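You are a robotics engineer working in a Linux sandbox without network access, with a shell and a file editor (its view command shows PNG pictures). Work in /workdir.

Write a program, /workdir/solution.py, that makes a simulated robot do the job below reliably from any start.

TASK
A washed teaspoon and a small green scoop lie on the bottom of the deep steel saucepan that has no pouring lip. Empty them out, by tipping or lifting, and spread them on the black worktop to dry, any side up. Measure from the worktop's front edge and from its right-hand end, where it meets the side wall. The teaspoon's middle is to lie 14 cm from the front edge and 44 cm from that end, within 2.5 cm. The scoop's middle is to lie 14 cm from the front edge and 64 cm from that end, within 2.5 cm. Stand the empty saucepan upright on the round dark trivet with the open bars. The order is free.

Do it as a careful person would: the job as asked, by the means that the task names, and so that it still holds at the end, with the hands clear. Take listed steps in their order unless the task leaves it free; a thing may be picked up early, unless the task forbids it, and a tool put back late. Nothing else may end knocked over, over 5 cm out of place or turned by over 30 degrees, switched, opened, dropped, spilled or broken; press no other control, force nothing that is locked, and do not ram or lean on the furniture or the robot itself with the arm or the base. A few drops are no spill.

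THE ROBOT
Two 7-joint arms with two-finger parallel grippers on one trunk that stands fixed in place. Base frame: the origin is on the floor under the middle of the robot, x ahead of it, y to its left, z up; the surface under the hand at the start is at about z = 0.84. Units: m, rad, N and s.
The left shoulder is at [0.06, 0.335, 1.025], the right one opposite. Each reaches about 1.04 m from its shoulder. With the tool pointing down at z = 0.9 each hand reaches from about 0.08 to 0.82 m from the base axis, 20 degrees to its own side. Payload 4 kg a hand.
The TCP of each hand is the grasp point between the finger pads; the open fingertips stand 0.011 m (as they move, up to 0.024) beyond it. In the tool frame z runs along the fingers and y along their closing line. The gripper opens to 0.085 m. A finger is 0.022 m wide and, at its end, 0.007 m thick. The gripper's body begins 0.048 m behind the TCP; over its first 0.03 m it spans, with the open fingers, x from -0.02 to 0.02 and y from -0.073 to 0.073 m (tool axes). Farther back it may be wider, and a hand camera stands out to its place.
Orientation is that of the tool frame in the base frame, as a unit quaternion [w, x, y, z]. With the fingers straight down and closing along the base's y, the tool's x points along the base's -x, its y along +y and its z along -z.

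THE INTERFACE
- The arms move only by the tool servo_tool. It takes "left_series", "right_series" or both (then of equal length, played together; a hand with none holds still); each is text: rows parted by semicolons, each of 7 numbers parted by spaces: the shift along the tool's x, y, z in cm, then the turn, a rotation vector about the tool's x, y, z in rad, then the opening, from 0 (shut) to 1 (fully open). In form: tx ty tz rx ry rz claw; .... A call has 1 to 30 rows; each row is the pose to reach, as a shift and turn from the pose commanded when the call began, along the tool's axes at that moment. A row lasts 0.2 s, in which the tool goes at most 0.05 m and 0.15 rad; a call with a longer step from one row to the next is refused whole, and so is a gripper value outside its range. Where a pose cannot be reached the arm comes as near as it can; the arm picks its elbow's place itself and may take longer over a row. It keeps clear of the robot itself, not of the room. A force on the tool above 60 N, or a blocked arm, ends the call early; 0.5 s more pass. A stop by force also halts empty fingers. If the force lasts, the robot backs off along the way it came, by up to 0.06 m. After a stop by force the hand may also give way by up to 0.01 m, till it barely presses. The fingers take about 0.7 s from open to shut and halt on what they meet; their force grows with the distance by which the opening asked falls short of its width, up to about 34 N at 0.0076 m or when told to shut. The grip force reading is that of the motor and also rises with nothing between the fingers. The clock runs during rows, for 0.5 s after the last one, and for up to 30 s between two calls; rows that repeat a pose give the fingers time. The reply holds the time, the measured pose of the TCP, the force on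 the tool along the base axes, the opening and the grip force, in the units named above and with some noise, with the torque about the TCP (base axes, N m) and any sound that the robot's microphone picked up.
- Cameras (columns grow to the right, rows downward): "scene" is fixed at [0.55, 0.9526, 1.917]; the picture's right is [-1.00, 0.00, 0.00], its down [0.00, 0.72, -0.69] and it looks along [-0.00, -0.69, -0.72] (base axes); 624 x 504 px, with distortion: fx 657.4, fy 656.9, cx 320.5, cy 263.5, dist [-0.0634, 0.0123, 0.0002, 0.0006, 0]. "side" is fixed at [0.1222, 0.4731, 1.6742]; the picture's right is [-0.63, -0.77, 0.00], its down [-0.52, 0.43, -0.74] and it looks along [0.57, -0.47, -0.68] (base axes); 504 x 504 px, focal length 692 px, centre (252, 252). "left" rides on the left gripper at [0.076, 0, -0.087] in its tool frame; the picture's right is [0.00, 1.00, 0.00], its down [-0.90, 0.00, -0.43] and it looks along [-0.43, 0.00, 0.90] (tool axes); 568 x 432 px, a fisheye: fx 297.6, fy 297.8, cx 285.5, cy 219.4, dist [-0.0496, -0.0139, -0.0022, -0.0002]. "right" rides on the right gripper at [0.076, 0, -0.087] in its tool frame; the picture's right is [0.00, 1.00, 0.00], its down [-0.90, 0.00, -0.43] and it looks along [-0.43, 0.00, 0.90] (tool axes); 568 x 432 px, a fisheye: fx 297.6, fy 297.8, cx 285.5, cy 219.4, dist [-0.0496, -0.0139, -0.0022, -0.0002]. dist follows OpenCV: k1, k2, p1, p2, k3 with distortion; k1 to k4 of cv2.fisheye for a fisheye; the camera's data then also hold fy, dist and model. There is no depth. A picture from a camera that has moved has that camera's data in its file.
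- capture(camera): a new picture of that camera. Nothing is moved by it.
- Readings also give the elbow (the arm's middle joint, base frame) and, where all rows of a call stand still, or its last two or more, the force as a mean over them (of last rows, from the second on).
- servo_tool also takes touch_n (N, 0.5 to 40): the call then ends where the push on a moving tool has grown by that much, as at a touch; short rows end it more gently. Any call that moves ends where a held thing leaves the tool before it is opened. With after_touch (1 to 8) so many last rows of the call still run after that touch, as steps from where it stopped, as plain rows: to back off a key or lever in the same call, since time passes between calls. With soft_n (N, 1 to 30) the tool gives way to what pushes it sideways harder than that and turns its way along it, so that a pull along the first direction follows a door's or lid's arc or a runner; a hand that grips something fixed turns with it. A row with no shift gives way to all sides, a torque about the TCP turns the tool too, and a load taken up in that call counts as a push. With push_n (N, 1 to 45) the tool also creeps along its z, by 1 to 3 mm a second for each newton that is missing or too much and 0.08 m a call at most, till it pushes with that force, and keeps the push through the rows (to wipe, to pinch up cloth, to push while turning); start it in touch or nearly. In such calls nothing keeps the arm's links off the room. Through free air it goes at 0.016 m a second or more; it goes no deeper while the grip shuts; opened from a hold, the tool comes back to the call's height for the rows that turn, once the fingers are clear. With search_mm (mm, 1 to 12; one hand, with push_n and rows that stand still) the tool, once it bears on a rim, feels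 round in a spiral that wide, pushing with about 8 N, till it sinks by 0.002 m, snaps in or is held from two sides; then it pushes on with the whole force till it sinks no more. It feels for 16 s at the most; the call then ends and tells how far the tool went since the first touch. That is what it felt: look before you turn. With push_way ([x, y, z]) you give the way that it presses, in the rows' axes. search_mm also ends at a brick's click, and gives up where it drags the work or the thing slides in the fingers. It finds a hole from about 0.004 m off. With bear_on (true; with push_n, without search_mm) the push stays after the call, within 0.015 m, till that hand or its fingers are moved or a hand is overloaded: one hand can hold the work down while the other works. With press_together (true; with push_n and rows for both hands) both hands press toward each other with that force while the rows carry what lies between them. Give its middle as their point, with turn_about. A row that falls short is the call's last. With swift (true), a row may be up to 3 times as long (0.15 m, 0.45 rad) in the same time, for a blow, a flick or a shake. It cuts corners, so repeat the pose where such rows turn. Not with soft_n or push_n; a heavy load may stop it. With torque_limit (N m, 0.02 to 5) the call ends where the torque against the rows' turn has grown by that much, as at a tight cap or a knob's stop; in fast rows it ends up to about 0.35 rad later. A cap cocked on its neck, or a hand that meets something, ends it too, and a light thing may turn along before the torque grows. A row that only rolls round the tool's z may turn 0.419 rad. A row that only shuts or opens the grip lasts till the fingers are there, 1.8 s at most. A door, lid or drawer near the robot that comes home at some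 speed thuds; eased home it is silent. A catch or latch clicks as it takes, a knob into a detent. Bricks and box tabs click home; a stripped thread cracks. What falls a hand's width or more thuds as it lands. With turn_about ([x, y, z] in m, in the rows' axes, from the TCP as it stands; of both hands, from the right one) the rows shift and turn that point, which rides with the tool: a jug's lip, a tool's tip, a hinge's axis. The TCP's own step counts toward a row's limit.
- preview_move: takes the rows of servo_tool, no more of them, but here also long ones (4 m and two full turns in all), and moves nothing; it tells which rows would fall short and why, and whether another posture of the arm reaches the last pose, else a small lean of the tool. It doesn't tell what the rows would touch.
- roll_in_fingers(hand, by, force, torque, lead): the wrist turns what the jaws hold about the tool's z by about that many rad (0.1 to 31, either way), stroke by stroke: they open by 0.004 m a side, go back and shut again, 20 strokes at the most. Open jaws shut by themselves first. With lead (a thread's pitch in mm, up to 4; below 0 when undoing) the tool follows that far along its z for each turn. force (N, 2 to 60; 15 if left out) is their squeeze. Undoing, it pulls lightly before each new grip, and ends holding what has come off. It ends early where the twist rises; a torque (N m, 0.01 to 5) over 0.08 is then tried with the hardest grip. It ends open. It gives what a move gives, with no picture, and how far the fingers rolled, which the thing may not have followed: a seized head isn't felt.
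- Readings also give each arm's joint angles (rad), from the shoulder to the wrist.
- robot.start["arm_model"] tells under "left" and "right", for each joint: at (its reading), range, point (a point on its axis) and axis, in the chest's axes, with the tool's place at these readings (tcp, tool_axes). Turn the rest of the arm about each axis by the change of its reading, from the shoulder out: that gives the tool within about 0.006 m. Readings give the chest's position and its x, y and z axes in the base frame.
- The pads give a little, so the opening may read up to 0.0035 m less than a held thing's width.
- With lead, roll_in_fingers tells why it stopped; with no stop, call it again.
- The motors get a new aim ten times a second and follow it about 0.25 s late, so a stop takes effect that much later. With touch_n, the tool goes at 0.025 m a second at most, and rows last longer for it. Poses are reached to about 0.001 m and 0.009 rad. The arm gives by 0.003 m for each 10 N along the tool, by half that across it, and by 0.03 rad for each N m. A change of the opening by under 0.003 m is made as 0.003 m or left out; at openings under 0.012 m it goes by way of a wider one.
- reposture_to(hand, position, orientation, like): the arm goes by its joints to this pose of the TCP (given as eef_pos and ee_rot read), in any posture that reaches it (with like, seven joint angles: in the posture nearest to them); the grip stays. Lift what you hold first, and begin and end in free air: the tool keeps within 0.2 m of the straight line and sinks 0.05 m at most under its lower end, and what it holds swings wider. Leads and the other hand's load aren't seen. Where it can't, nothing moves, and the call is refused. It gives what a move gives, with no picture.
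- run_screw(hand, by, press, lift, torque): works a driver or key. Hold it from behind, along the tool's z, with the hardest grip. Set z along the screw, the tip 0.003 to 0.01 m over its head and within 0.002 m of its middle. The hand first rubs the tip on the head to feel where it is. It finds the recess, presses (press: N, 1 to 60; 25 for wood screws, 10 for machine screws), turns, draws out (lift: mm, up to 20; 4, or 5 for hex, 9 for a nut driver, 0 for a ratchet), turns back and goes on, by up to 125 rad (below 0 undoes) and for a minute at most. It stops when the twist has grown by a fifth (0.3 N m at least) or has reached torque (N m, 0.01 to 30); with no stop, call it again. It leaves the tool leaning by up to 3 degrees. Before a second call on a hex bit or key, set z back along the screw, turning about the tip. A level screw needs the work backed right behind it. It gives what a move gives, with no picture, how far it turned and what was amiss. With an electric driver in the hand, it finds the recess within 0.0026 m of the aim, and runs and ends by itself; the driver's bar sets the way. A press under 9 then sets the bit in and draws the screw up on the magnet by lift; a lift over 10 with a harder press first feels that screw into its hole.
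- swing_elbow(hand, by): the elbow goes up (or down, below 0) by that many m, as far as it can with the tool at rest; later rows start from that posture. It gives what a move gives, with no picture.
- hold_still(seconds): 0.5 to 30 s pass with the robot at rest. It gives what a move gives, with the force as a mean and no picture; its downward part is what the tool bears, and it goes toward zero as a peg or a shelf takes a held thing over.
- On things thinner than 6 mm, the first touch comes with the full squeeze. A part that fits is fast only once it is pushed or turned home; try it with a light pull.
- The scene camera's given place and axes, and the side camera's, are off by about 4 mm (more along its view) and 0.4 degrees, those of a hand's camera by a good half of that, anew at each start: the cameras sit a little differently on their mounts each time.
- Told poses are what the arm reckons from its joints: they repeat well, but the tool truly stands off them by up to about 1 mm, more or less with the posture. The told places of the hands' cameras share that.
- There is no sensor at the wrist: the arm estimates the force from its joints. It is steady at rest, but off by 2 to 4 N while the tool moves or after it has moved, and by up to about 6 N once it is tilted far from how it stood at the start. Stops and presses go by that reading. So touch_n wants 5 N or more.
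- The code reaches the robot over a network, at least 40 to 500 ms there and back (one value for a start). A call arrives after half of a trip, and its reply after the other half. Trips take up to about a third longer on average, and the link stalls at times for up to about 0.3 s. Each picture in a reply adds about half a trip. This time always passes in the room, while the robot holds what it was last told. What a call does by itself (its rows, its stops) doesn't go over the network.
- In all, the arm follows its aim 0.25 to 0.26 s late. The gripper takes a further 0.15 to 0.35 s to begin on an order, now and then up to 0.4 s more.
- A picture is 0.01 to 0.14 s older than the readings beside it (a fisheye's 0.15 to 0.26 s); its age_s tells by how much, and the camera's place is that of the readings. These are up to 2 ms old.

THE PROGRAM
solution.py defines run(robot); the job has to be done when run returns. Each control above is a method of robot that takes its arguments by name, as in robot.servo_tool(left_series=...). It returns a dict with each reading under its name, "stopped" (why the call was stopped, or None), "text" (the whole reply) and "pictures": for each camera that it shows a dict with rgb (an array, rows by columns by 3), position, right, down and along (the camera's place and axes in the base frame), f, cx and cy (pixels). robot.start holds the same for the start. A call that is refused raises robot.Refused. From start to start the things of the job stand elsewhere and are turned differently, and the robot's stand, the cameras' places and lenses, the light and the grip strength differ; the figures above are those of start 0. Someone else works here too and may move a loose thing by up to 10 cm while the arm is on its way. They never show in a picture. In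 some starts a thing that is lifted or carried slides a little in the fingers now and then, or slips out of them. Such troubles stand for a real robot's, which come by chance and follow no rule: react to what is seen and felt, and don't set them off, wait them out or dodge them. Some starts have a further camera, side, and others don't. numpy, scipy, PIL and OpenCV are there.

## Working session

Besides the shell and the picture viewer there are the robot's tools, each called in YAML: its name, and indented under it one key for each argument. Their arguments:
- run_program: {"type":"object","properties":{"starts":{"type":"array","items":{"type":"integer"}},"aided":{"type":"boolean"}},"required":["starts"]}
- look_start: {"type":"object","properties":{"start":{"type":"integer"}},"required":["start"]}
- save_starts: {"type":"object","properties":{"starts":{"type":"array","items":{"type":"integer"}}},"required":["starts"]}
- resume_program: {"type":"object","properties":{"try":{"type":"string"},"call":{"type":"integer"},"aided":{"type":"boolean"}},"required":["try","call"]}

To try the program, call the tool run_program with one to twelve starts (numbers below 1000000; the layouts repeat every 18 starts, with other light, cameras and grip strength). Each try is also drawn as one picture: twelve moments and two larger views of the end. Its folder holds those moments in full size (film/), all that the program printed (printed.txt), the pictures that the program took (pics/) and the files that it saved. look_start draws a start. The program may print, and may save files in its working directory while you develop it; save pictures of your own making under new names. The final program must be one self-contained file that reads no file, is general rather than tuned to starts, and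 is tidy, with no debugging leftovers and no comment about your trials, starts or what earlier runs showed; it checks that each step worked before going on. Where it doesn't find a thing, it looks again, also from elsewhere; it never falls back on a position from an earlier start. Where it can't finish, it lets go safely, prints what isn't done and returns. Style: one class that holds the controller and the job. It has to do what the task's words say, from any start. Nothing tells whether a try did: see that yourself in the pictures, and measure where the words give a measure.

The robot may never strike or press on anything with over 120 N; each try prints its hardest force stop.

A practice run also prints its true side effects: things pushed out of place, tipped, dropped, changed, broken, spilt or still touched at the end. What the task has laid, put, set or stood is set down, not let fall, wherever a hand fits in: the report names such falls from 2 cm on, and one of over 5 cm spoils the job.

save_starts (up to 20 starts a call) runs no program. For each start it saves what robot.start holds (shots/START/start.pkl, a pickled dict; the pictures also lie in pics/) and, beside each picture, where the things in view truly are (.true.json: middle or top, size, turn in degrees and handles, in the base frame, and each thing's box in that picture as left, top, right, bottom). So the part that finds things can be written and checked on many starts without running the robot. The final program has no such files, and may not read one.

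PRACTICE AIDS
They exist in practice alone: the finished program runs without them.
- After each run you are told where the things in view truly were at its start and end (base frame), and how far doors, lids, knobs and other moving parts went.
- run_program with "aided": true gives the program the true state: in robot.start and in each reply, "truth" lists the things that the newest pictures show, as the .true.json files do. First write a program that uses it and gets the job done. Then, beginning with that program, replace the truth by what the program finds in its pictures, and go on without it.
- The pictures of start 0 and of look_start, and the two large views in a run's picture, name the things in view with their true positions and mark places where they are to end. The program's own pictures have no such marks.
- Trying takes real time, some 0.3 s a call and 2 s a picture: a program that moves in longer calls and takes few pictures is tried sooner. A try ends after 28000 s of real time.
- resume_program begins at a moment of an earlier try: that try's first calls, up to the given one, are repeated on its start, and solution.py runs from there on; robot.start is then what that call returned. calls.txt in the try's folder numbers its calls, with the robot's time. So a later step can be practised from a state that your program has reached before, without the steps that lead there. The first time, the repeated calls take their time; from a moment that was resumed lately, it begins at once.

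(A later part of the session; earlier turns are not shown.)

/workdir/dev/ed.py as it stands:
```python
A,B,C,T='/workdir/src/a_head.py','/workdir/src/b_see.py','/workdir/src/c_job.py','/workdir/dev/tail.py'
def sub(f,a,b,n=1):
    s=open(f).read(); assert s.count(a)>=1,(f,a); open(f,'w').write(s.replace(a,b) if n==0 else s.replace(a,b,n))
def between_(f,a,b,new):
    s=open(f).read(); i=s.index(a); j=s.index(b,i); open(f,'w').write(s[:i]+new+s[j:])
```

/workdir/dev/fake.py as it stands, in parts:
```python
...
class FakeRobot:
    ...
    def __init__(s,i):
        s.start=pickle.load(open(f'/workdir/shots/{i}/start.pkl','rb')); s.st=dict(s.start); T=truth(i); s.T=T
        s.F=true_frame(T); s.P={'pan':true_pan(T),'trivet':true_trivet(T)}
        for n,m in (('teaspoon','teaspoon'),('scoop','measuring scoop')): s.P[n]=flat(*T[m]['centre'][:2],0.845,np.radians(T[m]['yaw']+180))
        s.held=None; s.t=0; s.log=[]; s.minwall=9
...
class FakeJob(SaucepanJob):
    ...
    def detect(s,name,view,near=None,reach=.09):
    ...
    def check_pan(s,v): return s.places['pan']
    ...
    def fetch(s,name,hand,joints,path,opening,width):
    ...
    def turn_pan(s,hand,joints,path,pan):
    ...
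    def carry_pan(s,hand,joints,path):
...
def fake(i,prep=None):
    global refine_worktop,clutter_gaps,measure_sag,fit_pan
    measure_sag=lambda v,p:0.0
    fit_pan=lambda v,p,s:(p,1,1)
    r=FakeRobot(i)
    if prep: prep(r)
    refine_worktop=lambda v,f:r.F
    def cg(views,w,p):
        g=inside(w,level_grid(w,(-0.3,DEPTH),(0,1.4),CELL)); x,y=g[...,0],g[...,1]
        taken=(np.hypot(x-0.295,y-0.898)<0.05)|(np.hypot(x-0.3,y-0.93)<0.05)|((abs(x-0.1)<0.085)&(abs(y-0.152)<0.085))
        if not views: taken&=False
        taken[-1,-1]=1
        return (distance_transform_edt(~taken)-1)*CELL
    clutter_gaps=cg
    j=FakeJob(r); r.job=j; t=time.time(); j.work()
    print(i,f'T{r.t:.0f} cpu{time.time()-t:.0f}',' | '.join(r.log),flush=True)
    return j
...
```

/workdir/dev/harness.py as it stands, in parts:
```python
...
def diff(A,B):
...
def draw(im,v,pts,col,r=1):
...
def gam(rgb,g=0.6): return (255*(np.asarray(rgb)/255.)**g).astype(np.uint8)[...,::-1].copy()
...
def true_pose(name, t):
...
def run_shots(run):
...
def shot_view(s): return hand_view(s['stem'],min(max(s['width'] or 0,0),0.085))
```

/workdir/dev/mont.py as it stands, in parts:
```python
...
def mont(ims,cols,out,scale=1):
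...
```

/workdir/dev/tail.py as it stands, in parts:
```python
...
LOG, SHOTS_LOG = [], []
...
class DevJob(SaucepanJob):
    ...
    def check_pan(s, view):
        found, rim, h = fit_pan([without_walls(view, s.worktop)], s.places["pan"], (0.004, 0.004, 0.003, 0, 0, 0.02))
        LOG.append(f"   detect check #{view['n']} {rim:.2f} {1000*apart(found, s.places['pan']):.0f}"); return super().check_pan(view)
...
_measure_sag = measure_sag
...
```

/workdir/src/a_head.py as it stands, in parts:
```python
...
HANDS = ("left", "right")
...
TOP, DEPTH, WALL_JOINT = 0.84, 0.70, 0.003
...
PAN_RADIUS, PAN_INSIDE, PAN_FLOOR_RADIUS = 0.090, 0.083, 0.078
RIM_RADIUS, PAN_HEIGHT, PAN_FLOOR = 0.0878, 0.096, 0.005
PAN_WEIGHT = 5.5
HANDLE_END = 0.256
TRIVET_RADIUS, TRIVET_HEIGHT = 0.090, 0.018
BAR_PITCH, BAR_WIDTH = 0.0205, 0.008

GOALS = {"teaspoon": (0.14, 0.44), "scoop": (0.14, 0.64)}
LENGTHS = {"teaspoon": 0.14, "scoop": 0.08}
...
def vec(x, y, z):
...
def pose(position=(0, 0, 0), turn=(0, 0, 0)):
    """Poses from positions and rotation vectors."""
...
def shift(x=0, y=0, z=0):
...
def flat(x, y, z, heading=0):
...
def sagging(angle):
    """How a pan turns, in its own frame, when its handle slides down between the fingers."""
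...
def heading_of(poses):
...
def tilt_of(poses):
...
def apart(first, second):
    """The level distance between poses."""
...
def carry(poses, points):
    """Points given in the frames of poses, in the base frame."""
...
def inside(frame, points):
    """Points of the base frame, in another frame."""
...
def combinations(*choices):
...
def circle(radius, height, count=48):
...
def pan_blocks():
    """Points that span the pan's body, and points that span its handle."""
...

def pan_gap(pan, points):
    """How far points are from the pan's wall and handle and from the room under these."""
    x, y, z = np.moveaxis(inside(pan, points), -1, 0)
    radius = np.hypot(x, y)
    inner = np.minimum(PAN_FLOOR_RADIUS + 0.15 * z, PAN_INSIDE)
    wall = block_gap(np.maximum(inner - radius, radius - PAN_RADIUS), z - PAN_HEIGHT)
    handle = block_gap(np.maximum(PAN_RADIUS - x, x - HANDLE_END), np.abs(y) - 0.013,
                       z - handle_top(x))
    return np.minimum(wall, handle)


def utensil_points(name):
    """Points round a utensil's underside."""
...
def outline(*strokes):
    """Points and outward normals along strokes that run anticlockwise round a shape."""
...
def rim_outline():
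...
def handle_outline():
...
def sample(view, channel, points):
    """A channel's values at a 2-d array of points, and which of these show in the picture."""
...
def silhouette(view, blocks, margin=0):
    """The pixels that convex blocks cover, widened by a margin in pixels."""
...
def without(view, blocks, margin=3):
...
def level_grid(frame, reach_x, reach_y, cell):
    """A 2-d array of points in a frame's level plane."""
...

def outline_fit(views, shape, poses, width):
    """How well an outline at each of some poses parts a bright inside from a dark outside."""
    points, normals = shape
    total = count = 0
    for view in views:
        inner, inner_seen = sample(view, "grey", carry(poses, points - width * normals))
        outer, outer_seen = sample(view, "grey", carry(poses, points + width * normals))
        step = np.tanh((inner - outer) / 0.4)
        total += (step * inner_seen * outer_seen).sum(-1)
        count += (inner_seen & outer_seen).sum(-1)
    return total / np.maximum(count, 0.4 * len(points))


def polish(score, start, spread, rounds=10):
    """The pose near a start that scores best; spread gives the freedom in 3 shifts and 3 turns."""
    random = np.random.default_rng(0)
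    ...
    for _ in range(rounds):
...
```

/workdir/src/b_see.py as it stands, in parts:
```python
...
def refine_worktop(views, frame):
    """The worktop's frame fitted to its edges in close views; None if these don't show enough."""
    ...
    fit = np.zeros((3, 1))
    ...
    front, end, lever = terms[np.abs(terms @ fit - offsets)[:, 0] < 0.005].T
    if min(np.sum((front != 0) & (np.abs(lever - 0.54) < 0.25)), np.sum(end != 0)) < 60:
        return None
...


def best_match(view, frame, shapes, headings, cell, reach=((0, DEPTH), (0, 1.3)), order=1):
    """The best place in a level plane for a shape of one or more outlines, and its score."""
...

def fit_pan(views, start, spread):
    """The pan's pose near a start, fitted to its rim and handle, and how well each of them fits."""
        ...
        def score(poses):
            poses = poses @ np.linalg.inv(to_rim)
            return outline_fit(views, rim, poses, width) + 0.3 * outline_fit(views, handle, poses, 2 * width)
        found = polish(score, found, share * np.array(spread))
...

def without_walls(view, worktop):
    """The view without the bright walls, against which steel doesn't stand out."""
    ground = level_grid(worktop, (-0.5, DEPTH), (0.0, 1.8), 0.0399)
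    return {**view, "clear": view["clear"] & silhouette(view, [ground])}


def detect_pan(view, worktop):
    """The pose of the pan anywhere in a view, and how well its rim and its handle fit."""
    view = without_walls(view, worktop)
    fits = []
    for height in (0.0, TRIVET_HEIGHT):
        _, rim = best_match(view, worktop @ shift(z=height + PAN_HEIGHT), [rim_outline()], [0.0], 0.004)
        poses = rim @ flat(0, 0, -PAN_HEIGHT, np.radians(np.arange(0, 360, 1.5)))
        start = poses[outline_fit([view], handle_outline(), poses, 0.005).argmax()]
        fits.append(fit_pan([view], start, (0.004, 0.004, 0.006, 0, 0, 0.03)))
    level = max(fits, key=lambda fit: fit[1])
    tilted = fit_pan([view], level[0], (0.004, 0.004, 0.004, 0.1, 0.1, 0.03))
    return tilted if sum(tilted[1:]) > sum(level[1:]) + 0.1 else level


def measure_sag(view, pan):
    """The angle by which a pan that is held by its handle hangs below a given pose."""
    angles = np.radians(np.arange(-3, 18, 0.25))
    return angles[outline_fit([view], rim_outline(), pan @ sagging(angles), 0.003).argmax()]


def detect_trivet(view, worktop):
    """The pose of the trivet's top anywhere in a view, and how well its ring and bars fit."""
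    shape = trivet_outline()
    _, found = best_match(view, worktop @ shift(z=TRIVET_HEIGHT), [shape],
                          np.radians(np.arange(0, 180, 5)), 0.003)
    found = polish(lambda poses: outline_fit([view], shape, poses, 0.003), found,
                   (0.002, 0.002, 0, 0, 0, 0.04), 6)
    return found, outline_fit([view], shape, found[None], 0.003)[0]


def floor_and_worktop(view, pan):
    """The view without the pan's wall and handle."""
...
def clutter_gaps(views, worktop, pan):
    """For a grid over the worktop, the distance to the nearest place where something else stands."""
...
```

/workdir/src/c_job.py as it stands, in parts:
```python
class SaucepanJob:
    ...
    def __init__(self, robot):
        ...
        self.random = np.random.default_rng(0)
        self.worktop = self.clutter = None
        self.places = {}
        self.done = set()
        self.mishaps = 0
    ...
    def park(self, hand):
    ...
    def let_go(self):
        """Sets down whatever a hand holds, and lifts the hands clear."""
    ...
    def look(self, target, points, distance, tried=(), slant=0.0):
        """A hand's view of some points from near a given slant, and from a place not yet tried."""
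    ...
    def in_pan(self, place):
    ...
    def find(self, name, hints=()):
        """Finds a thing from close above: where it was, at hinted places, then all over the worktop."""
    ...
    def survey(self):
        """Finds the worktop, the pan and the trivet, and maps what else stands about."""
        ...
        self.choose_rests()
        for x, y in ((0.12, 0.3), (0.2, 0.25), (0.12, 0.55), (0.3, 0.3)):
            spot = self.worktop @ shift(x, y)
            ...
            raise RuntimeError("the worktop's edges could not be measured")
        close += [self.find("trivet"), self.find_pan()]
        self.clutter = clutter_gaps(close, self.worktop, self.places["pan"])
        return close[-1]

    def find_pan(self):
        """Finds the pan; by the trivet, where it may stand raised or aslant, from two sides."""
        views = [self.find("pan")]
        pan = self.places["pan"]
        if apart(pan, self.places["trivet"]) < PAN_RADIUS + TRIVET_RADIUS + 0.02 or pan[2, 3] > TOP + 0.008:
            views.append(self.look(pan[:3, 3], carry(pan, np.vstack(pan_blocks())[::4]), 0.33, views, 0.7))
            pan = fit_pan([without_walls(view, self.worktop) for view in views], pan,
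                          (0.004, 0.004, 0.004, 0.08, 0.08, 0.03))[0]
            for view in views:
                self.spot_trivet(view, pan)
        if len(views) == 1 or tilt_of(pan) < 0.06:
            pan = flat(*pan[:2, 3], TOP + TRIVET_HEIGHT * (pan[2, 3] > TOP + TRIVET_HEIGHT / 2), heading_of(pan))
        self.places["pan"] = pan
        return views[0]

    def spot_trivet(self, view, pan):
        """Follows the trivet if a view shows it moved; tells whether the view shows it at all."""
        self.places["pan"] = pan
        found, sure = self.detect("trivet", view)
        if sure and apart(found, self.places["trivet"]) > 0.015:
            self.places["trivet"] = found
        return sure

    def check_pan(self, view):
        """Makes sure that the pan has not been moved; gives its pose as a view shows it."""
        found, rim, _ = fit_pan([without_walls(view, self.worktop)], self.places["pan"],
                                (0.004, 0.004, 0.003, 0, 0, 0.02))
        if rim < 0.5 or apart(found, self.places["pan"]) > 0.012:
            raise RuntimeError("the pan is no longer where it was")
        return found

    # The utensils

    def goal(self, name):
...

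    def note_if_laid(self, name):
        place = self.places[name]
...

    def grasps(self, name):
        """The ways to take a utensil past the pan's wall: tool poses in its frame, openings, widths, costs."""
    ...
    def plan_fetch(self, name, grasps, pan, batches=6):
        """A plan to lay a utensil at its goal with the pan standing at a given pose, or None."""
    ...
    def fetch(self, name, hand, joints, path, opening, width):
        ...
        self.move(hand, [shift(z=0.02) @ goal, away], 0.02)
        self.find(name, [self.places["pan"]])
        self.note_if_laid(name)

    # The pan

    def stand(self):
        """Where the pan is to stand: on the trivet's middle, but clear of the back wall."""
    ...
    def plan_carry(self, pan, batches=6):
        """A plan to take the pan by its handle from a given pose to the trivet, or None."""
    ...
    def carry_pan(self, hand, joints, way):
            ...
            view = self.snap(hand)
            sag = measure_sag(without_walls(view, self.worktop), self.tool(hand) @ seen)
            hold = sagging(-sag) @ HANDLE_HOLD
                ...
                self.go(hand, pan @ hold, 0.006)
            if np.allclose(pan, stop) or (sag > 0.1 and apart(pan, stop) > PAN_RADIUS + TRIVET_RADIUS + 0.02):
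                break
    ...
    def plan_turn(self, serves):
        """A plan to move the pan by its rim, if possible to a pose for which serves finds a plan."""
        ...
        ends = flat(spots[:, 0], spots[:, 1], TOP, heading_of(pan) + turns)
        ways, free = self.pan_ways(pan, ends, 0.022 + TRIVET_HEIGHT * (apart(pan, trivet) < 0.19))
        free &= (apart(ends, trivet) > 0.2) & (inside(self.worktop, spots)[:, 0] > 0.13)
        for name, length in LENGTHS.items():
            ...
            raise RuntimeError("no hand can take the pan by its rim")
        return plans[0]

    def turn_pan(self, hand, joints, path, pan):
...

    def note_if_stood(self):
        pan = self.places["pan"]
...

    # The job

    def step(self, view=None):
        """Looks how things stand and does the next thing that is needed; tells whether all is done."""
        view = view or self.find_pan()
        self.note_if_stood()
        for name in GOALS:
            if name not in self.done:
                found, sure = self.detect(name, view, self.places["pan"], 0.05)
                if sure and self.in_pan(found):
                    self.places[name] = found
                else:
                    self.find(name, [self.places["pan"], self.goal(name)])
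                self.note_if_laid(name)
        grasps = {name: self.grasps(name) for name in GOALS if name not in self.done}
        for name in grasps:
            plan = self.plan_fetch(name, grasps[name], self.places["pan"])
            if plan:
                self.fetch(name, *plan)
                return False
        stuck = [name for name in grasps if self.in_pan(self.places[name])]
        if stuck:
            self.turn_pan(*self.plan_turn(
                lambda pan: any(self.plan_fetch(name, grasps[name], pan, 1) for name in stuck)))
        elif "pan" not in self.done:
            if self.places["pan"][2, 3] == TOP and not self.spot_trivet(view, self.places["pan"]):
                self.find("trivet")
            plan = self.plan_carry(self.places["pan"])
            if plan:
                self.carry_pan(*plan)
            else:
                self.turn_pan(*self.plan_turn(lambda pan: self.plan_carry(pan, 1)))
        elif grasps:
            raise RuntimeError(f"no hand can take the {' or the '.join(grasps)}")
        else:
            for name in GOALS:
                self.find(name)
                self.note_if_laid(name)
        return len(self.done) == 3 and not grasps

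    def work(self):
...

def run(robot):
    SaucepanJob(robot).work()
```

```bash
cd /workdir && cat > /tmp/ed1.py <<'EOF'
exec(open('/workdir/dev/ed.py').read())
sub(B,'''    if min(np.sum((front != 0) & (np.abs(lever - 0.54) < 0.25)), np.sum(end != 0)) < 60:''','''    by_goals = np.abs(lever - np.mean([y for _, y in GOALS.values()])) < 0.2
    if min(np.count_nonzero(front[by_goals]), np.count_nonzero(end)) < 50:''')
between_(C,'        for x, y in ((0.12, 0.3), (0.2, 0.25)','        close += [self.find("trivet")','''        along = np.arange(0.05, 0.75, 0.03)
        border = carry(self.worktop, np.vstack([vec(0, along, 0), vec(0.6 * along, 0, 0)]))
        for x, y in ((0.15, 0.3), (0.15, 0.55), (0.25, 0.2), (0.12, 0.4), (0.3, 0.3)):
            close.append(self.look((self.worktop @ shift(x, y))[:3, 3], border, 0.4, close[2:]))
            refined = refine_worktop(close, self.worktop)
            if refined is not None:
                self.worktop = refined
                break
''')
sub(B,'def floor_and_worktop','''def detect_ring(view, pan):
    """The pose of the trivet's top where its ring shows from under the pan, and how well it fits."""
    body = np.vstack([circle(PAN_RADIUS + 0.005, PAN_HEIGHT), circle(PAN_FLOOR_RADIUS - 0.004, 0.0)])
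    view = without(view, [carry(pan, block) for block in (body, pan_blocks()[1])], 1)
    ring = outline(circle(TRIVET_RADIUS, 0.0, 72))
    x, y = combinations(*(middle + np.arange(-0.19, 0.19, 0.003) for middle in pan[:2, 3]))
    poses = flat(x, y, TOP + TRIVET_HEIGHT - 0.003)
    scores = outline_fit([view], ring, poses, 0.0035)
    return poses[scores.argmax()] @ shift(z=0.003), scores.max()


def floor_and_worktop''')
EOF
python3 /tmp/ed1.py; cat > dev/e11.py <<'EOF'
exec(open('/workdir/dev/harness.py').read())
for run in sys.argv[1:]:
    for s in run_shots(run):
        if s['why'].startswith('look/find') and 'saucepan' in s['truth'] and 'trivet' in s['places'] and s['worktop'] is not None:
            v=shot_view(s); T=s['truth']; p=true_pose('pan',T['saucepan'])
            ray=v['place']-p[:3,3]
            if np.linalg.norm(ray)>0.36: continue
            v=without_walls(v,s['worktop'])
            f=fit_pan([v],p,(0.004,0.004,0.004,0.08,0.08,0.03))[0]
            t=time.time(); r,sc=detect_ring(v,f); t=time.time()-t
            tr=np.array(T['trivet']['centre']) if 'trivet' in T else s['places']['trivet'][:3,3]
            print(run,s['n'],s['why'],f"slant {np.degrees(np.arctan2(np.hypot(*ray[:2]),ray[2])):.0f} z{p[2,3]:.3f} d{np.linalg.norm(p[:2,3]-tr[:2])*1000:.0f} score {sc:.2f} err",((r[:2,3]-tr[:2])*1000).round(0),f'{t:.1f}s')
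EOF
python3 dev/e11.py 018_start1 018_start3 018_start6 018_start10
```

```text
018_start1 7 look/find slant 9 z0.840 d404 score 0.20 err [-346.  443.] 0.3s
018_start1 26 look/find slant 1 z0.840 d404 score 0.15 err [-365.  151.] 0.2s
018_start1 43 look/find slant 1 z0.840 d410 score 0.22 err [-372.  458.] 0.2s
018_start1 59 look/find slant 39 z0.840 d410 score 0.40 err [-249.  326.] 0.2s
018_start1 61 look/find slant 0 z0.840 d410 score 0.26 err [-359.  450.] 0.2s
018_start1 94 look/find slant 20 z0.858 d3 score 0.16 err [-131. -142.] 0.2s
018_start1 96 look/find_pan slant 40 z0.858 d3 score 0.87 err [1. 1.] 0.3s
018_start3 7 look/find slant 4 z0.840 d389 score 0.21 err [-234.  470.] 0.2s
018_start3 28 look/find slant 1 z0.840 d389 score 0.24 err [-288.  496.] 0.2s
018_start3 45 look/find slant 1 z0.840 d390 score 0.17 err [-280.  175.] 0.2s
018_start3 61 look/find slant 39 z0.840 d390 score 0.39 err [-158.  352.] 0.2s
018_start3 63 look/find slant 0 z0.840 d390 score 0.17 err [-299.  371.] 0.2s
018_start3 81 look/find slant 7 z0.840 d344 score 0.20 err [-327.  415.] 0.3s
018_start3 83 look/find_pan slant 39 z0.840 d344 score 0.23 err [-317.  206.] 0.2s
018_start3 114 look/find slant 20 z0.858 d4 score 0.20 err [-81. -78.] 0.2s
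018_start3 116 look/find_pan slant 40 z0.858 d4 score 0.89 err [1. 1.] 0.2s
018_start6 8 look/find slant 3 z0.840 d343 score 0.15 err [-67.  85.] 0.2s
018_start6 26 look/find slant 0 z0.840 d343 score 0.18 err [-360.   78.] 0.2s
018_start6 37 look/find slant 0 z0.840 d343 score 0.17 err [-63.  96.] 0.3s
018_start6 48 look/find slant 0 z0.840 d343 score 0.16 err [-360.   78.] 0.2s
018_start6 59 look/find slant 0 z0.840 d343 score 0.21 err [-381.  383.] 0.2s
018_start6 70 look/find slant 0 z0.840 d343 score 0.22 err [-378.  381.] 0.2s
018_start6 81 look/find slant 0 z0.840 d343 score 0.18 err [-62.  99.] 0.2s
018_start6 98 look/find slant 0 z0.840 d343 score 0.24 err [-375.  379.] 0.2s
018_start6 114 look/find slant 36 z0.840 d343 score 0.42 err [-244.  234.] 0.2s
018_start6 116 look/find slant 0 z0.840 d343 score 0.28 err [-397.  150.] 0.2s
018_start6 144 look/find slant 20 z0.858 d2 score 0.33 err [181. 182.] 0.2s
018_start6 146 look/find_pan slant 40 z0.858 d2 score 0.96 err [-1. -2.] 0.2s
018_start6 166 look/find slant 30 z0.858 d1 score 0.57 err [-0. -6.] 0.2s
018_start6 169 look/find_pan slant 40 z0.858 d1 score 0.92 err [-3.  0.] 0.2s
018_start6 189 look/find slant 30 z0.858 d4 score 0.49 err [-0. -2.] 0.2s
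018_start6 193 look/find_pan slant 50 z0.858 d4 score 0.86 err [-1. -3.] 0.2s
018_start10 10 look/find slant 2 z0.840 d431 score 0.13 err [-84. 202.] 0.2s
018_start10 28 look/find slant 0 z0.840 d431 score 0.23 err [-396.  485.] 0.2s
018_start10 46 look/find slant 38 z0.840 d431 score 0.29 err [-388.  173.] 0.2s
018_start10 48 look/find slant 0 z0.840 d431 score 0.28 err [-385.  354.] 0.2s
018_start10 68 look/find slant 1 z0.840 d435 score 0.23 err [-394.  482.] 0.3s
018_start10 103 look/find slant 21 z0.858 d7 score 0.15 err [-174. -179.] 0.2s
018_start10 106 look/find_pan slant 40 z0.858 d7 score 0.87 err [0. 1.] 0.2s
```

```bash
cd /workdir && cat > /tmp/ed1.py <<'EOF'
exec(open('/workdir/dev/ed.py').read())
sub(A,'def pan_gap(','''def stances(pan, trivet):
    """The poses in which a pan with its rim at a given place rests by the trivet, on it or aslant."""
    rim = pan @ shift(z=PAN_HEIGHT)
    distance = apart(rim, trivet)
    axis = np.cross((0, 0, 1), rim[:3, 3] - trivet[:3, 3]) / max(distance, 1e-6)
    slope = np.arcsin(TRIVET_HEIGHT / np.clip(distance - 0.027, 0.06, 0.16))
    options = [(0.16, np.inf, 0.0, 0.0), (0.0, 0.115, TRIVET_HEIGHT, 0.0),
               (0.075, SIDE_BY_SIDE, PAN_FLOOR_RADIUS * np.sin(slope), slope)]
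    return [pose(vec(*rim[:2, 3], TOP + rise + PAN_HEIGHT * np.cos(tilt)), tilt * axis)
            @ flat(0, 0, -PAN_HEIGHT, heading_of(pan))
            for nearest, farthest, rise, tilt in options if nearest <= distance < farthest]


def pan_gap(''')
sub(A,'BAR_PITCH, BAR_WIDTH = 0.0205, 0.008\n','BAR_PITCH, BAR_WIDTH = 0.0205, 0.008\nSIDE_BY_SIDE = PAN_RADIUS + TRIVET_RADIUS + 0.01\n')
between_(C,'    def find_pan(self):','    def spot_trivet','''    def find_pan(self):
        """Finds the pan and how it rests; where the trivet may be under it, looks there aslant."""
        views = [self.find("pan")]
        pan = self.places["pan"]
        raised = pan[2, 3] > TOP + TRIVET_HEIGHT / 2
        if raised or apart(pan, self.places["trivet"]) < SIDE_BY_SIDE:
            for _ in range(3):
                views.append(self.look(pan[:3, 3], carry(pan, np.vstack(pan_blocks())[::4]), 0.33, views, 0.7))
                ring, score = max((detect_ring(view, self.worktop, pan) for view in (views[0], views[-1])),
                                  key=lambda sighting: sighting[1])
                if score > 0.55:
                    self.places["trivet"] = ring
                    break
            else:
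                if not raised:
                    self.find("trivet")
        self.places["pan"] = max(stances(pan, self.places["trivet"]), key=lambda stance: sum(
            sum(fit_pan(view, self.worktop, stance, UPRIGHT)[1:]) for view in views))
        return views[0]

''')
between_(B,'def fit_pan','def measure_sag','''def without_walls(view, worktop):
    """The view without the bright walls, against which steel doesn't stand out."""
    ground = level_grid(worktop, (-0.5, DEPTH), (0.0, 1.8), 0.0399)
    return {**view, "clear": view["clear"] & silhouette(view, [ground])}


def fit_pan(view, worktop, start, spread):
    """The pan's pose near a start, fitted to its rim and handle, and how well each of them fits."""
    view, rim, handle = without_walls(view, worktop), rim_outline(), handle_outline()
    to_foot = shift(z=-PAN_HEIGHT)
    found = start @ shift(z=PAN_HEIGHT)
    for width, share in ((0.004, 1.0), (0.0015, 0.3)):
        def score(rims):
            return (outline_fit(view, rim, rims @ to_foot, width)
                    + 0.3 * outline_fit(view, handle, rims @ to_foot, 2 * width))
        found = polish(score, found, share * np.array(spread))
    found = (found @ to_foot)[None]
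    return found[0], outline_fit(view, rim, found, 0.002)[0], outline_fit(view, handle, found, 0.004)[0]


def detect_pan(view, worktop):
    """The pose of the pan anywhere in a view, and how well its rim and its handle fit."""
    view = without_walls(view, worktop)
    fits = []
    for height in (0.0, TRIVET_HEIGHT):
        _, rim = best_match(view, worktop @ shift(z=height + PAN_HEIGHT), [rim_outline()], [0.0], 0.004)
        poses = rim @ flat(0, 0, -PAN_HEIGHT, np.radians(np.arange(0, 360, 1.5)))
        start = poses[outline_fit(view, handle_outline(), poses, 0.005).argmax()]
        fits.append(fit_pan(view, worktop, start, UPRIGHT))
    level = max(fits, key=lambda fit: fit[1])
    tilted = fit_pan(view, worktop, level[0], ASLANT)
    return tilted if sum(tilted[1:]) > sum(level[1:]) + 0.1 else level


''')
sub(B,'''def measure_sag(view, pan):''','''def measure_sag(view, worktop, pan):''')
sub(B,'''    return angles[outline_fit([view], rim_outline(), pan @ sagging(angles), 0.003).argmax()]''','''    scores = outline_fit(without_walls(view, worktop), rim_outline(), pan @ sagging(angles), 0.003)
    return angles[scores.argmax()]''')
sub(B,'outline_fit([view]','outline_fit(view',0)
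sub(B,'''def detect_ring(view, pan):''','''def detect_ring(view, worktop, pan):''')
sub(B,'''    body = np.vstack([circle(PAN_RADIUS + 0.005''','''    pan = fit_pan(view, worktop, pan, ASLANT)[0]
    body = np.vstack([circle(PAN_RADIUS + 0.005''')
sub(B,'''    view = without(view, [carry(pan, block) for block in (body''','''    view = without(without_walls(view, worktop), [carry(pan, block) for block in (body''')
between_(A,'def outline_fit','def polish','''def outline_fit(view, shape, poses, width):
    """How well an outline at each of some poses parts a bright inside from a dark outside."""
    points, normals = shape
    inner, inner_seen = sample(view, "grey", carry(poses, points - width * normals))
    outer, outer_seen = sample(view, "grey", carry(poses, points + width * normals))
    seen = inner_seen & outer_seen
    return (np.tanh((inner - outer) / 0.4) * seen).sum(-1) / np.maximum(seen.sum(-1), 0.4 * len(points))


''')
sub(A,'PAN_WEIGHT = 5.5\n','PAN_WEIGHT = 5.5\n')
sub(A,'GOALS = {','''# The freedom of a fit to the pan, in three shifts and three turns.
UPRIGHT, ASLANT = (0.004, 0.004, 0.005, 0, 0, 0.03), (0.004, 0.004, 0.004, 0.1, 0.1, 0.03)

GOALS = {''')
sub(C,'''fit_pan([without_walls(view, self.worktop)], self.places["pan"],
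                                (0.004, 0.004, 0.003, 0, 0, 0.02))''','''fit_pan(view, self.worktop, self.places["pan"], UPRIGHT)''')
sub(C,'measure_sag(without_walls(view, self.worktop), ','measure_sag(view, self.worktop, ')
sub(C,'''        pan = self.places["pan"]
        stood = apart(pan, self.stand()) < 0.02 and pan[2, 3] > TOP + TRIVET_HEIGHT / 2 and tilt_of(pan) < 0.06
''','''        stood = apart(self.places["pan"], self.stand()) < 0.02
''')
sub(C,'''            if self.places["pan"][2, 3] == TOP and not self.spot_trivet(view, self.places["pan"]):''','''            pan = self.places["pan"]
            if apart(pan, self.places["trivet"]) > SIDE_BY_SIDE and not self.spot_trivet(view, pan):''')
sub(C,'apart(pan, stop) > PAN_RADIUS + TRIVET_RADIUS + 0.02','apart(pan, stop) > SIDE_BY_SIDE + 0.01')
sub(C,'(apart(pan, trivet) < 0.19)','(apart(pan, trivet) < SIDE_BY_SIDE)')
sub(C,'(apart(ends, trivet) > 0.2)','(apart(ends, trivet) > SIDE_BY_SIDE + 0.01)')
sub(T,'fit_pan([without_walls(view, s.worktop)], s.places["pan"], (0.004, 0.004, 0.003, 0, 0, 0.02))','fit_pan(view, s.worktop, s.places["pan"], UPRIGHT)')
sub(T,'''def measure_sag(view, pan):
    a = _measure_sag(view, pan);''','''def measure_sag(view, worktop, pan):
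    a = _measure_sag(view, worktop, pan);''')
sub(T,'''def run(robot):''','''_detect_ring = detect_ring
def detect_ring(view, worktop, pan):
    r, sc = _detect_ring(view, worktop, pan); t = SHOTS_LOG[-1]["truth"].get("trivet")
    LOG.append(f"   detect ring #{view.get('n')} {sc:.2f} {t and ((r[:2, 3] - t['centre'][:2]) * 1000).round(0)}"); return r, sc


def run(robot):''')
EOF
python3 /tmp/ed1.py; cat > dev/e12.py <<'EOF'
exec(open('/workdir/dev/harness.py').read())
rng=np.random.default_rng(1); ims=[]
for run in sys.argv[1:]:
    for s in run_shots(run):
        if s['why'].startswith(('turn_pan','carry_pan','fetch')) and 'saucepan' in s['truth']:
            v=shot_view(s); T=s['truth']; p=true_pose('pan',T['saucepan'])
            if T['saucepan']['tilt']>0 or abs(p[2,3]-0.84)>0.0005 and abs(p[2,3]-0.858)>0.0005: continue
            f,r,h=fit_pan(v,s['worktop'],p,UPRIGHT)
            bad=[]
            for k in range(8):
                a=rng.uniform(0,6.28); d=rng.uniform(0.02,0.06); q=shift(d*np.cos(a),d*np.sin(a))@p
                g,r2,_=fit_pan(v,s['worktop'],q,UPRIGHT)
                if apart(g,q)<0.012: bad.append(r2)
            print(run,s['n'],s['why'][:9],f"h{v['place'][2]-0.84:.2f} rim {r:.2f} err",diff(f,p)[:3],'false max',np.round(max(bad+[0]),2))
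            if s['why'].startswith('turn') and r<0.7:
                im=gam(v['rgb']); draw(im,v,carry(f,rim_outline()[0]),(0,0,255)); ims.append(im)
mont(ims[:1]+ims[-2:],3,'/tmp/m.png')
EOF
python3 dev/e12.py 018_start6 018_start10 012_start2
```

```text
018_start6 11 fetch/fet h0.23 rim 0.97 err [-0.9 -1.4  4.6] false max 0.23
018_start6 29 turn_pan/ h0.22 rim 0.93 err [ 2.1 -3.3  3.7] false max 0.21
018_start6 31 turn_pan/ h0.15 rim 0.43 err [-3.   2.6 -9.9] false max 0.24
018_start6 40 turn_pan/ h0.22 rim 0.93 err [ 2.2 -3.3  3.7] false max 0.41
018_start6 42 turn_pan/ h0.15 rim 0.43 err [ -1.9   4.4 -15.8] false max 0.23
018_start6 51 turn_pan/ h0.22 rim 0.93 err [ 2.  -3.2  3.9] false max 0.19
018_start6 53 turn_pan/ h0.15 rim 0.42 err [-3.1  2.5 -9.1] false max 0.25
018_start6 62 turn_pan/ h0.22 rim 0.93 err [ 1.9 -3.3  3.7] false max 0.19
018_start6 64 turn_pan/ h0.15 rim 0.44 err [ -3.2   3.2 -12.3] false max 0.22
018_start6 73 turn_pan/ h0.22 rim 0.93 err [ 1.9 -3.1  3.8] false max 0.46
018_start6 75 turn_pan/ h0.15 rim 0.42 err [ -2.2   3.8 -13.8] false max 0.24
018_start6 84 turn_pan/ h0.24 rim 0.97 err [-0.7  1.2  5. ] false max 0.47
018_start6 86 turn_pan/ h0.17 rim 0.57 err [ 1.3  2.9 -7.9] false max 0.2
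018_start6 101 fetch/fet h0.24 rim 0.96 err [0.6 1.  4.7] false max 0.16
018_start6 120 carry_pan h0.26 rim 0.97 err [ 1.3  2.8 -0.9] false max 0.44
018_start6 122 carry_pan h0.19 rim 0.96 err [ 2.4  3.  -2.3] false max 0.33
018_start6 151 carry_pan h0.27 rim 0.93 err [ 2.3  3.9 -1.7] false max 0.19
018_start6 173 carry_pan h0.27 rim 0.91 err [ 2.3  3.1 -0.2] false max 0.25
018_start10 13 fetch/fet h0.23 rim 0.97 err [0.3 0.1 2.1] false max 0.29
018_start10 33 fetch/fet h0.23 rim 0.96 err [ 0.7 -0.2  1.3] false max 0
018_start10 55 turn_pan/ h0.24 rim 0.97 err [-1.6 -1.   2. ] false max 0.48
018_start10 57 turn_pan/ h0.17 rim 0.63 err [-0.3  0.2 -8.8] false max 0.19
018_start10 74 carry_pan h0.26 rim 0.97 err [-1.  -0.7 -1.8] false max 0.06
018_start10 76 carry_pan h0.19 rim 0.93 err [-0.5 -1.3 -2.8] false max 0.17
012_start2 71 turn_pan/ h0.16 rim 0.64 err [  9.7   3.9 -18.1] false max 0.16
012_start2 119 carry_pan h0.29 rim 0.92 err [ 0.9 -2.3 -2.6] false max 0.22
```

View /tmp/m.png

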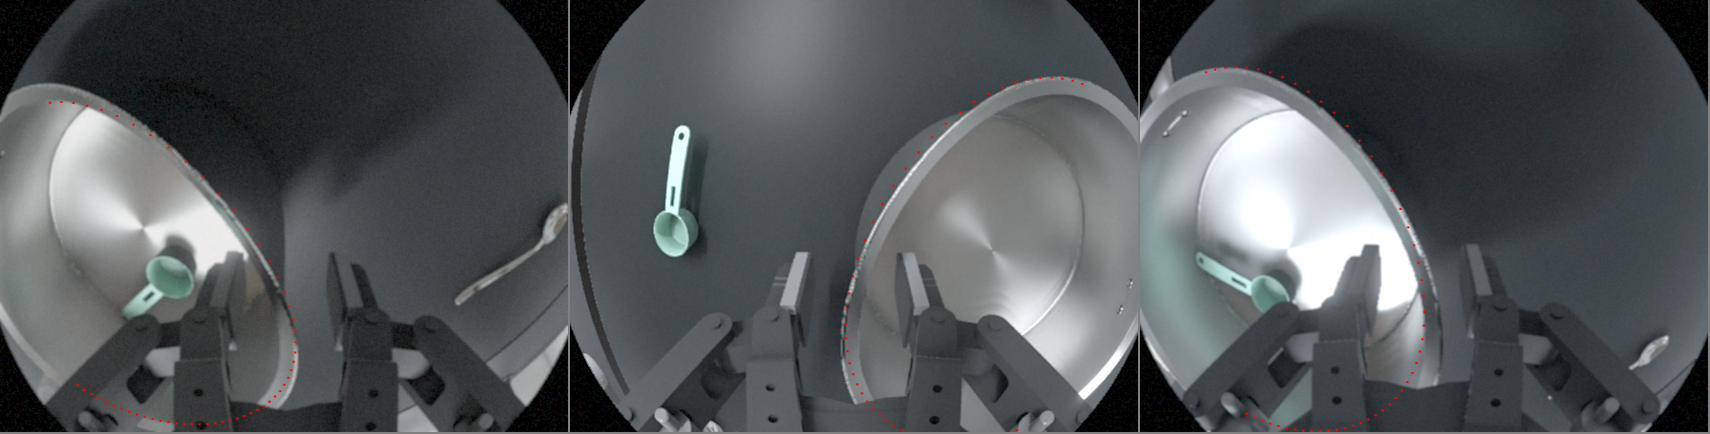

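```bash
cd /workdir && cat > dev/e12.py <<'EOF'
exec(open('/workdir/dev/harness.py').read())
rng=np.random.default_rng(1); ims=[]
SP=(0.004,0.004,0.001,0,0,0.02)
def chk(v,w,p):
    f,r,h=fit_pan(v,w,p,SP); share=sample(without_walls(v,w),'grey',carry(f[None],rim_outline()[0]))[1].mean()
    return f,r,share
for run in sys.argv[1:]:
    for s in run_shots(run):
        if s['why'].startswith(('turn_pan','carry_pan','fetch')) and 'saucepan' in s['truth']:
            v=shot_view(s); T=s['truth']; p=true_pose('pan',T['saucepan'])
            if T['saucepan']['tilt']>0 or abs(p[2,3]-0.84)>0.0005 and abs(p[2,3]-0.858)>0.0005: continue
            if v['place'][2]>0.84+0.2: continue
            f,r,sh=chk(v,s['worktop'],p)
            bad=[]
            for k in range(16):
                a=rng.uniform(0,6.28); d=rng.uniform(0.02,0.06); q=shift(d*np.cos(a),d*np.sin(a))@p
                g,r2,sh2=chk(v,s['worktop'],q)
                if apart(g,q)<0.012: bad.append(r2/min(1,sh2/0.4+1e-6))
            print(run,s['n'],s['why'][:9],f"h{v['place'][2]-0.84:.2f} rim {r:.2f} share {sh:.2f} rel {r/min(1,sh/0.4):.2f} err",diff(f,p)[:3],'false max',np.round(max(bad+[0]),2))
EOF
python3 dev/e12.py 018_start6 018_start10 012_start2 012_start16 012_start13 018_start1 018_start3
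```

```text
018_start6 31 turn_pan/ h0.15 rim 0.40 share 0.22 rel 0.73 err [ 1.2 -0.7 -4.2] false max 0.5
018_start6 42 turn_pan/ h0.15 rim 0.39 share 0.22 rel 0.72 err [ 1.  -0.2 -4.4] false max 0.5
018_start6 53 turn_pan/ h0.15 rim 0.38 share 0.21 rel 0.73 err [ 2.4 -1.4 -2.5] false max 0.19
018_start6 64 turn_pan/ h0.15 rim 0.40 share 0.22 rel 0.73 err [ 1.1 -0.7 -3.6] false max 0.47
018_start6 75 turn_pan/ h0.15 rim 0.37 share 0.22 rel 0.67 err [ 1.  -0.9 -3. ] false max 0.48
018_start6 86 turn_pan/ h0.17 rim 0.58 share 0.25 rel 0.93 err [ 0.1  1.8 -3.7] false max 0.36
018_start6 122 carry_pan h0.19 rim 0.96 share 0.76 rel 0.96 err [ 2.4  3.  -2.3] false max 0.17
018_start10 57 turn_pan/ h0.17 rim 0.63 share 0.26 rel 0.96 err [-1.2 -0.2 -5.2] false max 0.28
018_start10 76 carry_pan h0.19 rim 0.93 share 0.75 rel 0.93 err [-0.5 -1.3 -2.8] false max 0.17
012_start2 71 turn_pan/ h0.16 rim 0.54 share 0.23 rel 0.94 err [ 8.5  4.3 -5.3] false max 0.93
012_start16 69 turn_pan/ h0.15 rim 0.46 share 0.19 rel 0.97 err [ 0.2 -0.4 -4.7] false max 0.13
012_start13 55 turn_pan/ h0.15 rim 0.39 share 0.19 rel 0.82 err [-1.7  3.3 -1.3] false max 0.38
018_start1 31 turn_pan/ h0.17 rim 0.66 share 0.27 rel 0.97 err [-4.  -0.2 -6.5] false max 0.37
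018_start1 69 carry_pan h0.19 rim 0.92 share 0.76 rel 0.92 err [ 1.  -2.7 -1.3] false max 0.21
018_start3 33 turn_pan/ h0.17 rim 0.55 share 0.24 rel 0.91 err [1.2 3.2 0.4] false max 0.37
018_start3 71 carry_pan h0.19 rim 0.95 share 0.76 rel 0.95 err [ 2.4 -0.4 -1.9] false max 0.19
018_start3 91 carry_pan h0.19 rim 0.93 share 0.82 rel 0.93 err [ 1.8 -2.2 -2.2] false max 0.17
```

```bash
cd /workdir && cat > /tmp/ed1.py <<'EOF'
exec(open('/workdir/dev/ed.py').read())
sub(A,'def outline_fit(view, shape, poses, width):','def outline_fit(view, shape, poses, width, least=0.4):')
sub(A,'np.maximum(seen.sum(-1), 0.4 * len(points))','np.maximum(seen.sum(-1), least * len(points))')
between_(C,'    def check_pan(self, view):','    # The utensils','''    def check_pan(self, view):
        """Makes sure that the pan has not been moved; gives its pose as a view shows it."""
        found = fit_pan(view, self.worktop, self.places["pan"], (0.004, 0.004, 0.002, 0, 0, 0.02))[0]
        rim = outline_fit(without_walls(view, self.worktop), rim_outline(), found[None], 0.002, least=0.15)
        if rim[0] < 0.5 or apart(found, self.places["pan"]) > 0.012:
            raise RuntimeError("the pan is no longer where it was")
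        return found

''')
between_(C,'    def note_if_laid','    def grasps','''    def check_laid(self, name):
        """Looks whether a utensil that was laid down lies at its goal."""
        self.done.discard(name)
        self.find(name, [self.places["pan"]])
        if apart(self.places[name], self.goal(name)) < 0.012 and not self.in_pan(self.places[name]):
            self.done.add(name)

''')
sub(C,'''        self.find(name, [self.places["pan"]])
        self.note_if_laid(name)

    # The pan''','''        self.check_laid(name)

    # The pan''')
between_(C,'    def note_if_stood','def run(robot)','''    # The job

    def step(self):
        """Looks how things stand and does the next thing that is needed; tells whether all is done."""
        view = self.find_pan() if self.surveyed else self.survey()
        pan = self.places["pan"]
        self.done.discard("pan")
        if apart(pan, self.stand()) < 0.02:
            self.done.add("pan")
        grasps = {}
        for name in GOALS:
            if name not in self.done:
                found, sure = self.detect(name, view, pan, 0.05)
                if sure and self.in_pan(found):
                    self.places[name] = found
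                else:
                    self.find(name, [pan, self.goal(name)])
        grasps = {name: self.grasps(name) for name in GOALS if name not in self.done}
        for name in grasps:
            plan = self.plan_fetch(name, grasps[name], pan)
            if plan:
                self.fetch(name, *plan)
                return False
        stuck = [name for name in grasps if self.in_pan(self.places[name])]
        if stuck:
            self.turn_pan(*self.plan_turn(
                lambda end: any(self.plan_fetch(name, grasps[name], end, 1) for name in stuck)))
        elif "pan" not in self.done:
            if apart(pan, self.places["trivet"]) > SIDE_BY_SIDE and not self.spot_trivet(view, pan):
                self.find("trivet")
            plan = self.plan_carry(pan)
            if plan:
                self.carry_pan(*plan)
            else:
                self.turn_pan(*self.plan_turn(lambda end: self.plan_carry(end, 1)))
        elif grasps:
            raise RuntimeError(f"no hand can take the {' or the '.join(grasps)}")
        else:
            for name in GOALS:
                self.check_laid(name)
        return len(self.done) == 3

    def work(self):
        troubles = (RuntimeError, self.robot.Refused)
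        for _ in range(30):
            try:
                if self.mishaps > 12 or self.step():
                    break
            except troubles as trouble:
                print(f"Trouble: {trouble}.")
                self.mishaps += 1
                self.let_go()
        for hand in HANDS:
            try:
                self.park(hand)
            except troubles as trouble:
                print(f"The {hand} arm stays where it is: {trouble}.")
        left = [name for name in (*GOALS, "pan") if name not in self.done]
        print(f"Not in place: the {', the '.join(left)}." if left else "All is in place.")


''')
sub(C,'        grasps = {}\n','')
sub(C,'        self.worktop = self.clutter = None\n','        self.worktop = self.clutter = None\n        self.surveyed = False\n')
sub(C,'''        self.clutter = clutter_gaps(close, self.worktop, self.places["pan"])
''','''        self.clutter = clutter_gaps(close, self.worktop, self.places["pan"])
        self.surveyed = True
''')
sub(C,'        return plans[0]\n','        return plans[self.random.integers(len(plans))]\n')
sub(T,'''        found, rim, h = fit_pan(view, s.worktop, s.places["pan"], UPRIGHT)
''','''        found = fit_pan(view, s.worktop, s.places["pan"], (0.004, 0.004, 0.002, 0, 0, 0.02))[0]
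        rim = outline_fit(without_walls(view, s.worktop), rim_outline(), found[None], 0.002, least=0.15)[0]
''')
F='/workdir/dev/fake.py'
sub(F,'global refine_worktop,clutter_gaps,measure_sag,fit_pan','global refine_worktop,clutter_gaps,measure_sag,fit_pan,detect_ring')
sub(F,'measure_sag=lambda v,p:0.0','measure_sag=lambda v,w,p:0.0; detect_ring=lambda v,w,p:(r.P["trivet"].copy(),1.0)')
sub(F,'fit_pan=lambda v,p,s:(p,1,1)','fit_pan=lambda v,w,p,s:(p,1-abs(p[2,3]-r.P["pan"][2,3]),1)')
EOF
python3 /tmp/ed1.py; cat > dev/fuzz.py <<'EOF'
_argv=__import__('sys').argv
__name__='fz'
exec(open('/workdir/dev/fake.py').read())
import io,contextlib
def spoon_pts(n): return utensil_points(n)
def prep_for(seed,mode):
    rng=np.random.default_rng(seed)
    def prep(r):
        if 'p' in mode:
            while True:
                a=rng.uniform(0,6.28); d=rng.uniform(0.02,0.1); M=shift(d*np.cos(a),d*np.sin(a)); p=M@r.P['pan']
                x,y,_=inside(r.F,carry(p,np.vstack(pan_blocks()))).T
                if apart(p,r.P['trivet'])>0.185 and x.max()<0.69 and y.min()>0.01 and inside(r.F,p[:3,3])[0]>0.1 and np.hypot(x-0.3,y-0.91).min()>0.06: break
            for n in ('pan','teaspoon','scoop'): r.P[n]=M@r.P[n]
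        if 't' in mode:
            while True:
                a=rng.uniform(0,6.28); d=rng.uniform(0.02,0.1); p=shift(d*np.cos(a),d*np.sin(a))@r.P['trivet']; x,y,_=inside(r.F,p[:3,3])
                if apart(p,r.P['pan'])>0.185 and x<0.61 and y>0.1 and np.hypot(x-0.25,y-0.1)>0.15: break
            r.P['trivet']=p
        if 'u' in mode:
            for n in ('scoop',) if 's' in mode else ('teaspoon','scoop'):
                while True:
                    a=rng.uniform(0,6.28); d=rng.uniform(0.0,0.1); p=shift(d*np.cos(a),d*np.sin(a))@r.P[n]@flat(0,0,0,rng.uniform(-0.6,0.6))
                    pts=carry(p,utensil_points(n)); o='scoop' if n=='teaspoon' else 'teaspoon'
                    if np.hypot(*inside(r.P['pan'],pts).T[:2]).max()<0.081 and np.linalg.norm(pts[:,None]-carry(r.P[o],utensil_points(o)),axis=-1).min()>0.004: break
                r.P[n]=p
    return prep
mode=_argv[1]
for k in range(int(_argv[2]),int(_argv[3])):
    buf=io.StringIO()
    with contextlib.redirect_stdout(buf):
        try: j=fake(k%18,prep_for(k,mode))
        except Exception as e: print('EXC',repr(e)); j=None
    t=buf.getvalue(); ok='All is' in t
    L=j.robot.log if j else []
    short=''.join(x[0] if not x.startswith('turn') else 'T' for x in L)
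    print(k,mode,'ok' if ok and t.count('\n')==2 else ('OK+ ' if ok else 'FAIL ')+' / '.join(sorted(set(t.split('\n')[:-2])))[:200],short,t.strip().split('\n')[-1].split(' ')[1:3],flush=True)
EOF
(OMP_NUM_THREADS=1 timeout 560 python3 dev/fuzz.py u 0 36 > /tmp/f1.txt 2>&1 &) ; OMP_NUM_THREADS=1 timeout 560 python3 dev/fuzz.py pt 0 36 > /tmp/f2.txt 2>&1; sleep 5; cat /tmp/f1.txt /tmp/f2.txt
```

```text
0 u ok tTsc ['T186', 'cpu5']
1 u ok tsTc ['T181', 'cpu3']
2 u ok tTsc ['T189', 'cpu5']
3 u ok tTsc ['T186', 'cpu4']
4 u FAIL Not in place: the scoop, the pan. tTTTTTTTTTTTTTTTTTTTTTTTTTTTTT ['T834', 'cpu85']
5 u ok tTsc ['T181', 'cpu4']
6 u ok tsTc ['T187', 'cpu3']
7 u ok tTsc ['T184', 'cpu4']
8 u ok tTsc ['T184', 'cpu4']
0 pt ok tsTc ['T189', 'cpu4']
1 pt ok tTsc ['T182', 'cpu4']
2 pt ok tTsc ['T183', 'cpu4']
3 pt ok tTsc ['T184', 'cpu4']
4 pt ok TtTsc ['T207', 'cpu6']
5 pt ok tTsTc ['T202', 'cpu4']
6 pt ok tTsc ['T188', 'cpu4']
7 pt ok tsTc ['T182', 'cpu4']
8 pt ok tsTc ['T178', 'cpu3']
9 pt ok tTsc ['T189', 'cpu5']
10 pt ok tTsc ['T186', 'cpu5']
11 pt ok tTsc ['T187', 'cpu5']
12 pt ok tTsc ['T182', 'cpu4']
13 pt ok tsTc ['T193', 'cpu5']
14 pt ok tTsc ['T182', 'cpu4']
15 pt ok tsTc ['T186', 'cpu4']
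16 pt ok tsTc ['T174', 'cpu5']
17 pt ok tTsc ['T184', 'cpu4']
18 pt ok tsTc ['T186', 'cpu3']
19 pt ok tsTc ['T187', 'cpu3']
20 pt ok tTsc ['T183', 'cpu4']
21 pt ok tTsc ['T190', 'cpu5']
22 pt ok tTsc ['T185', 'cpu4']
23 pt ok tTsc ['T182', 'cpu4']
24 pt ok tTsc ['T179', 'cpu4']
25 pt ok tTsc ['T179', 'cpu4']
26 pt ok tTsc ['T184', 'cpu4']
27 pt ok tsTc ['T185', 'cpu4']
28 pt ok tTsc ['T187', 'cpu4']
29 pt ok tTsc ['T192', 'cpu4']
30 pt ok tTsc ['T179', 'cpu4']
31 pt ok tsTc ['T190', 'cpu3']
32 pt ok tTsc ['T189', 'cpu4']
33 pt ok tsTc ['T187', 'cpu4']
34 pt ok tsTc ['T194', 'cpu4']
35 pt ok tsTc ['T191', 'cpu4']
```

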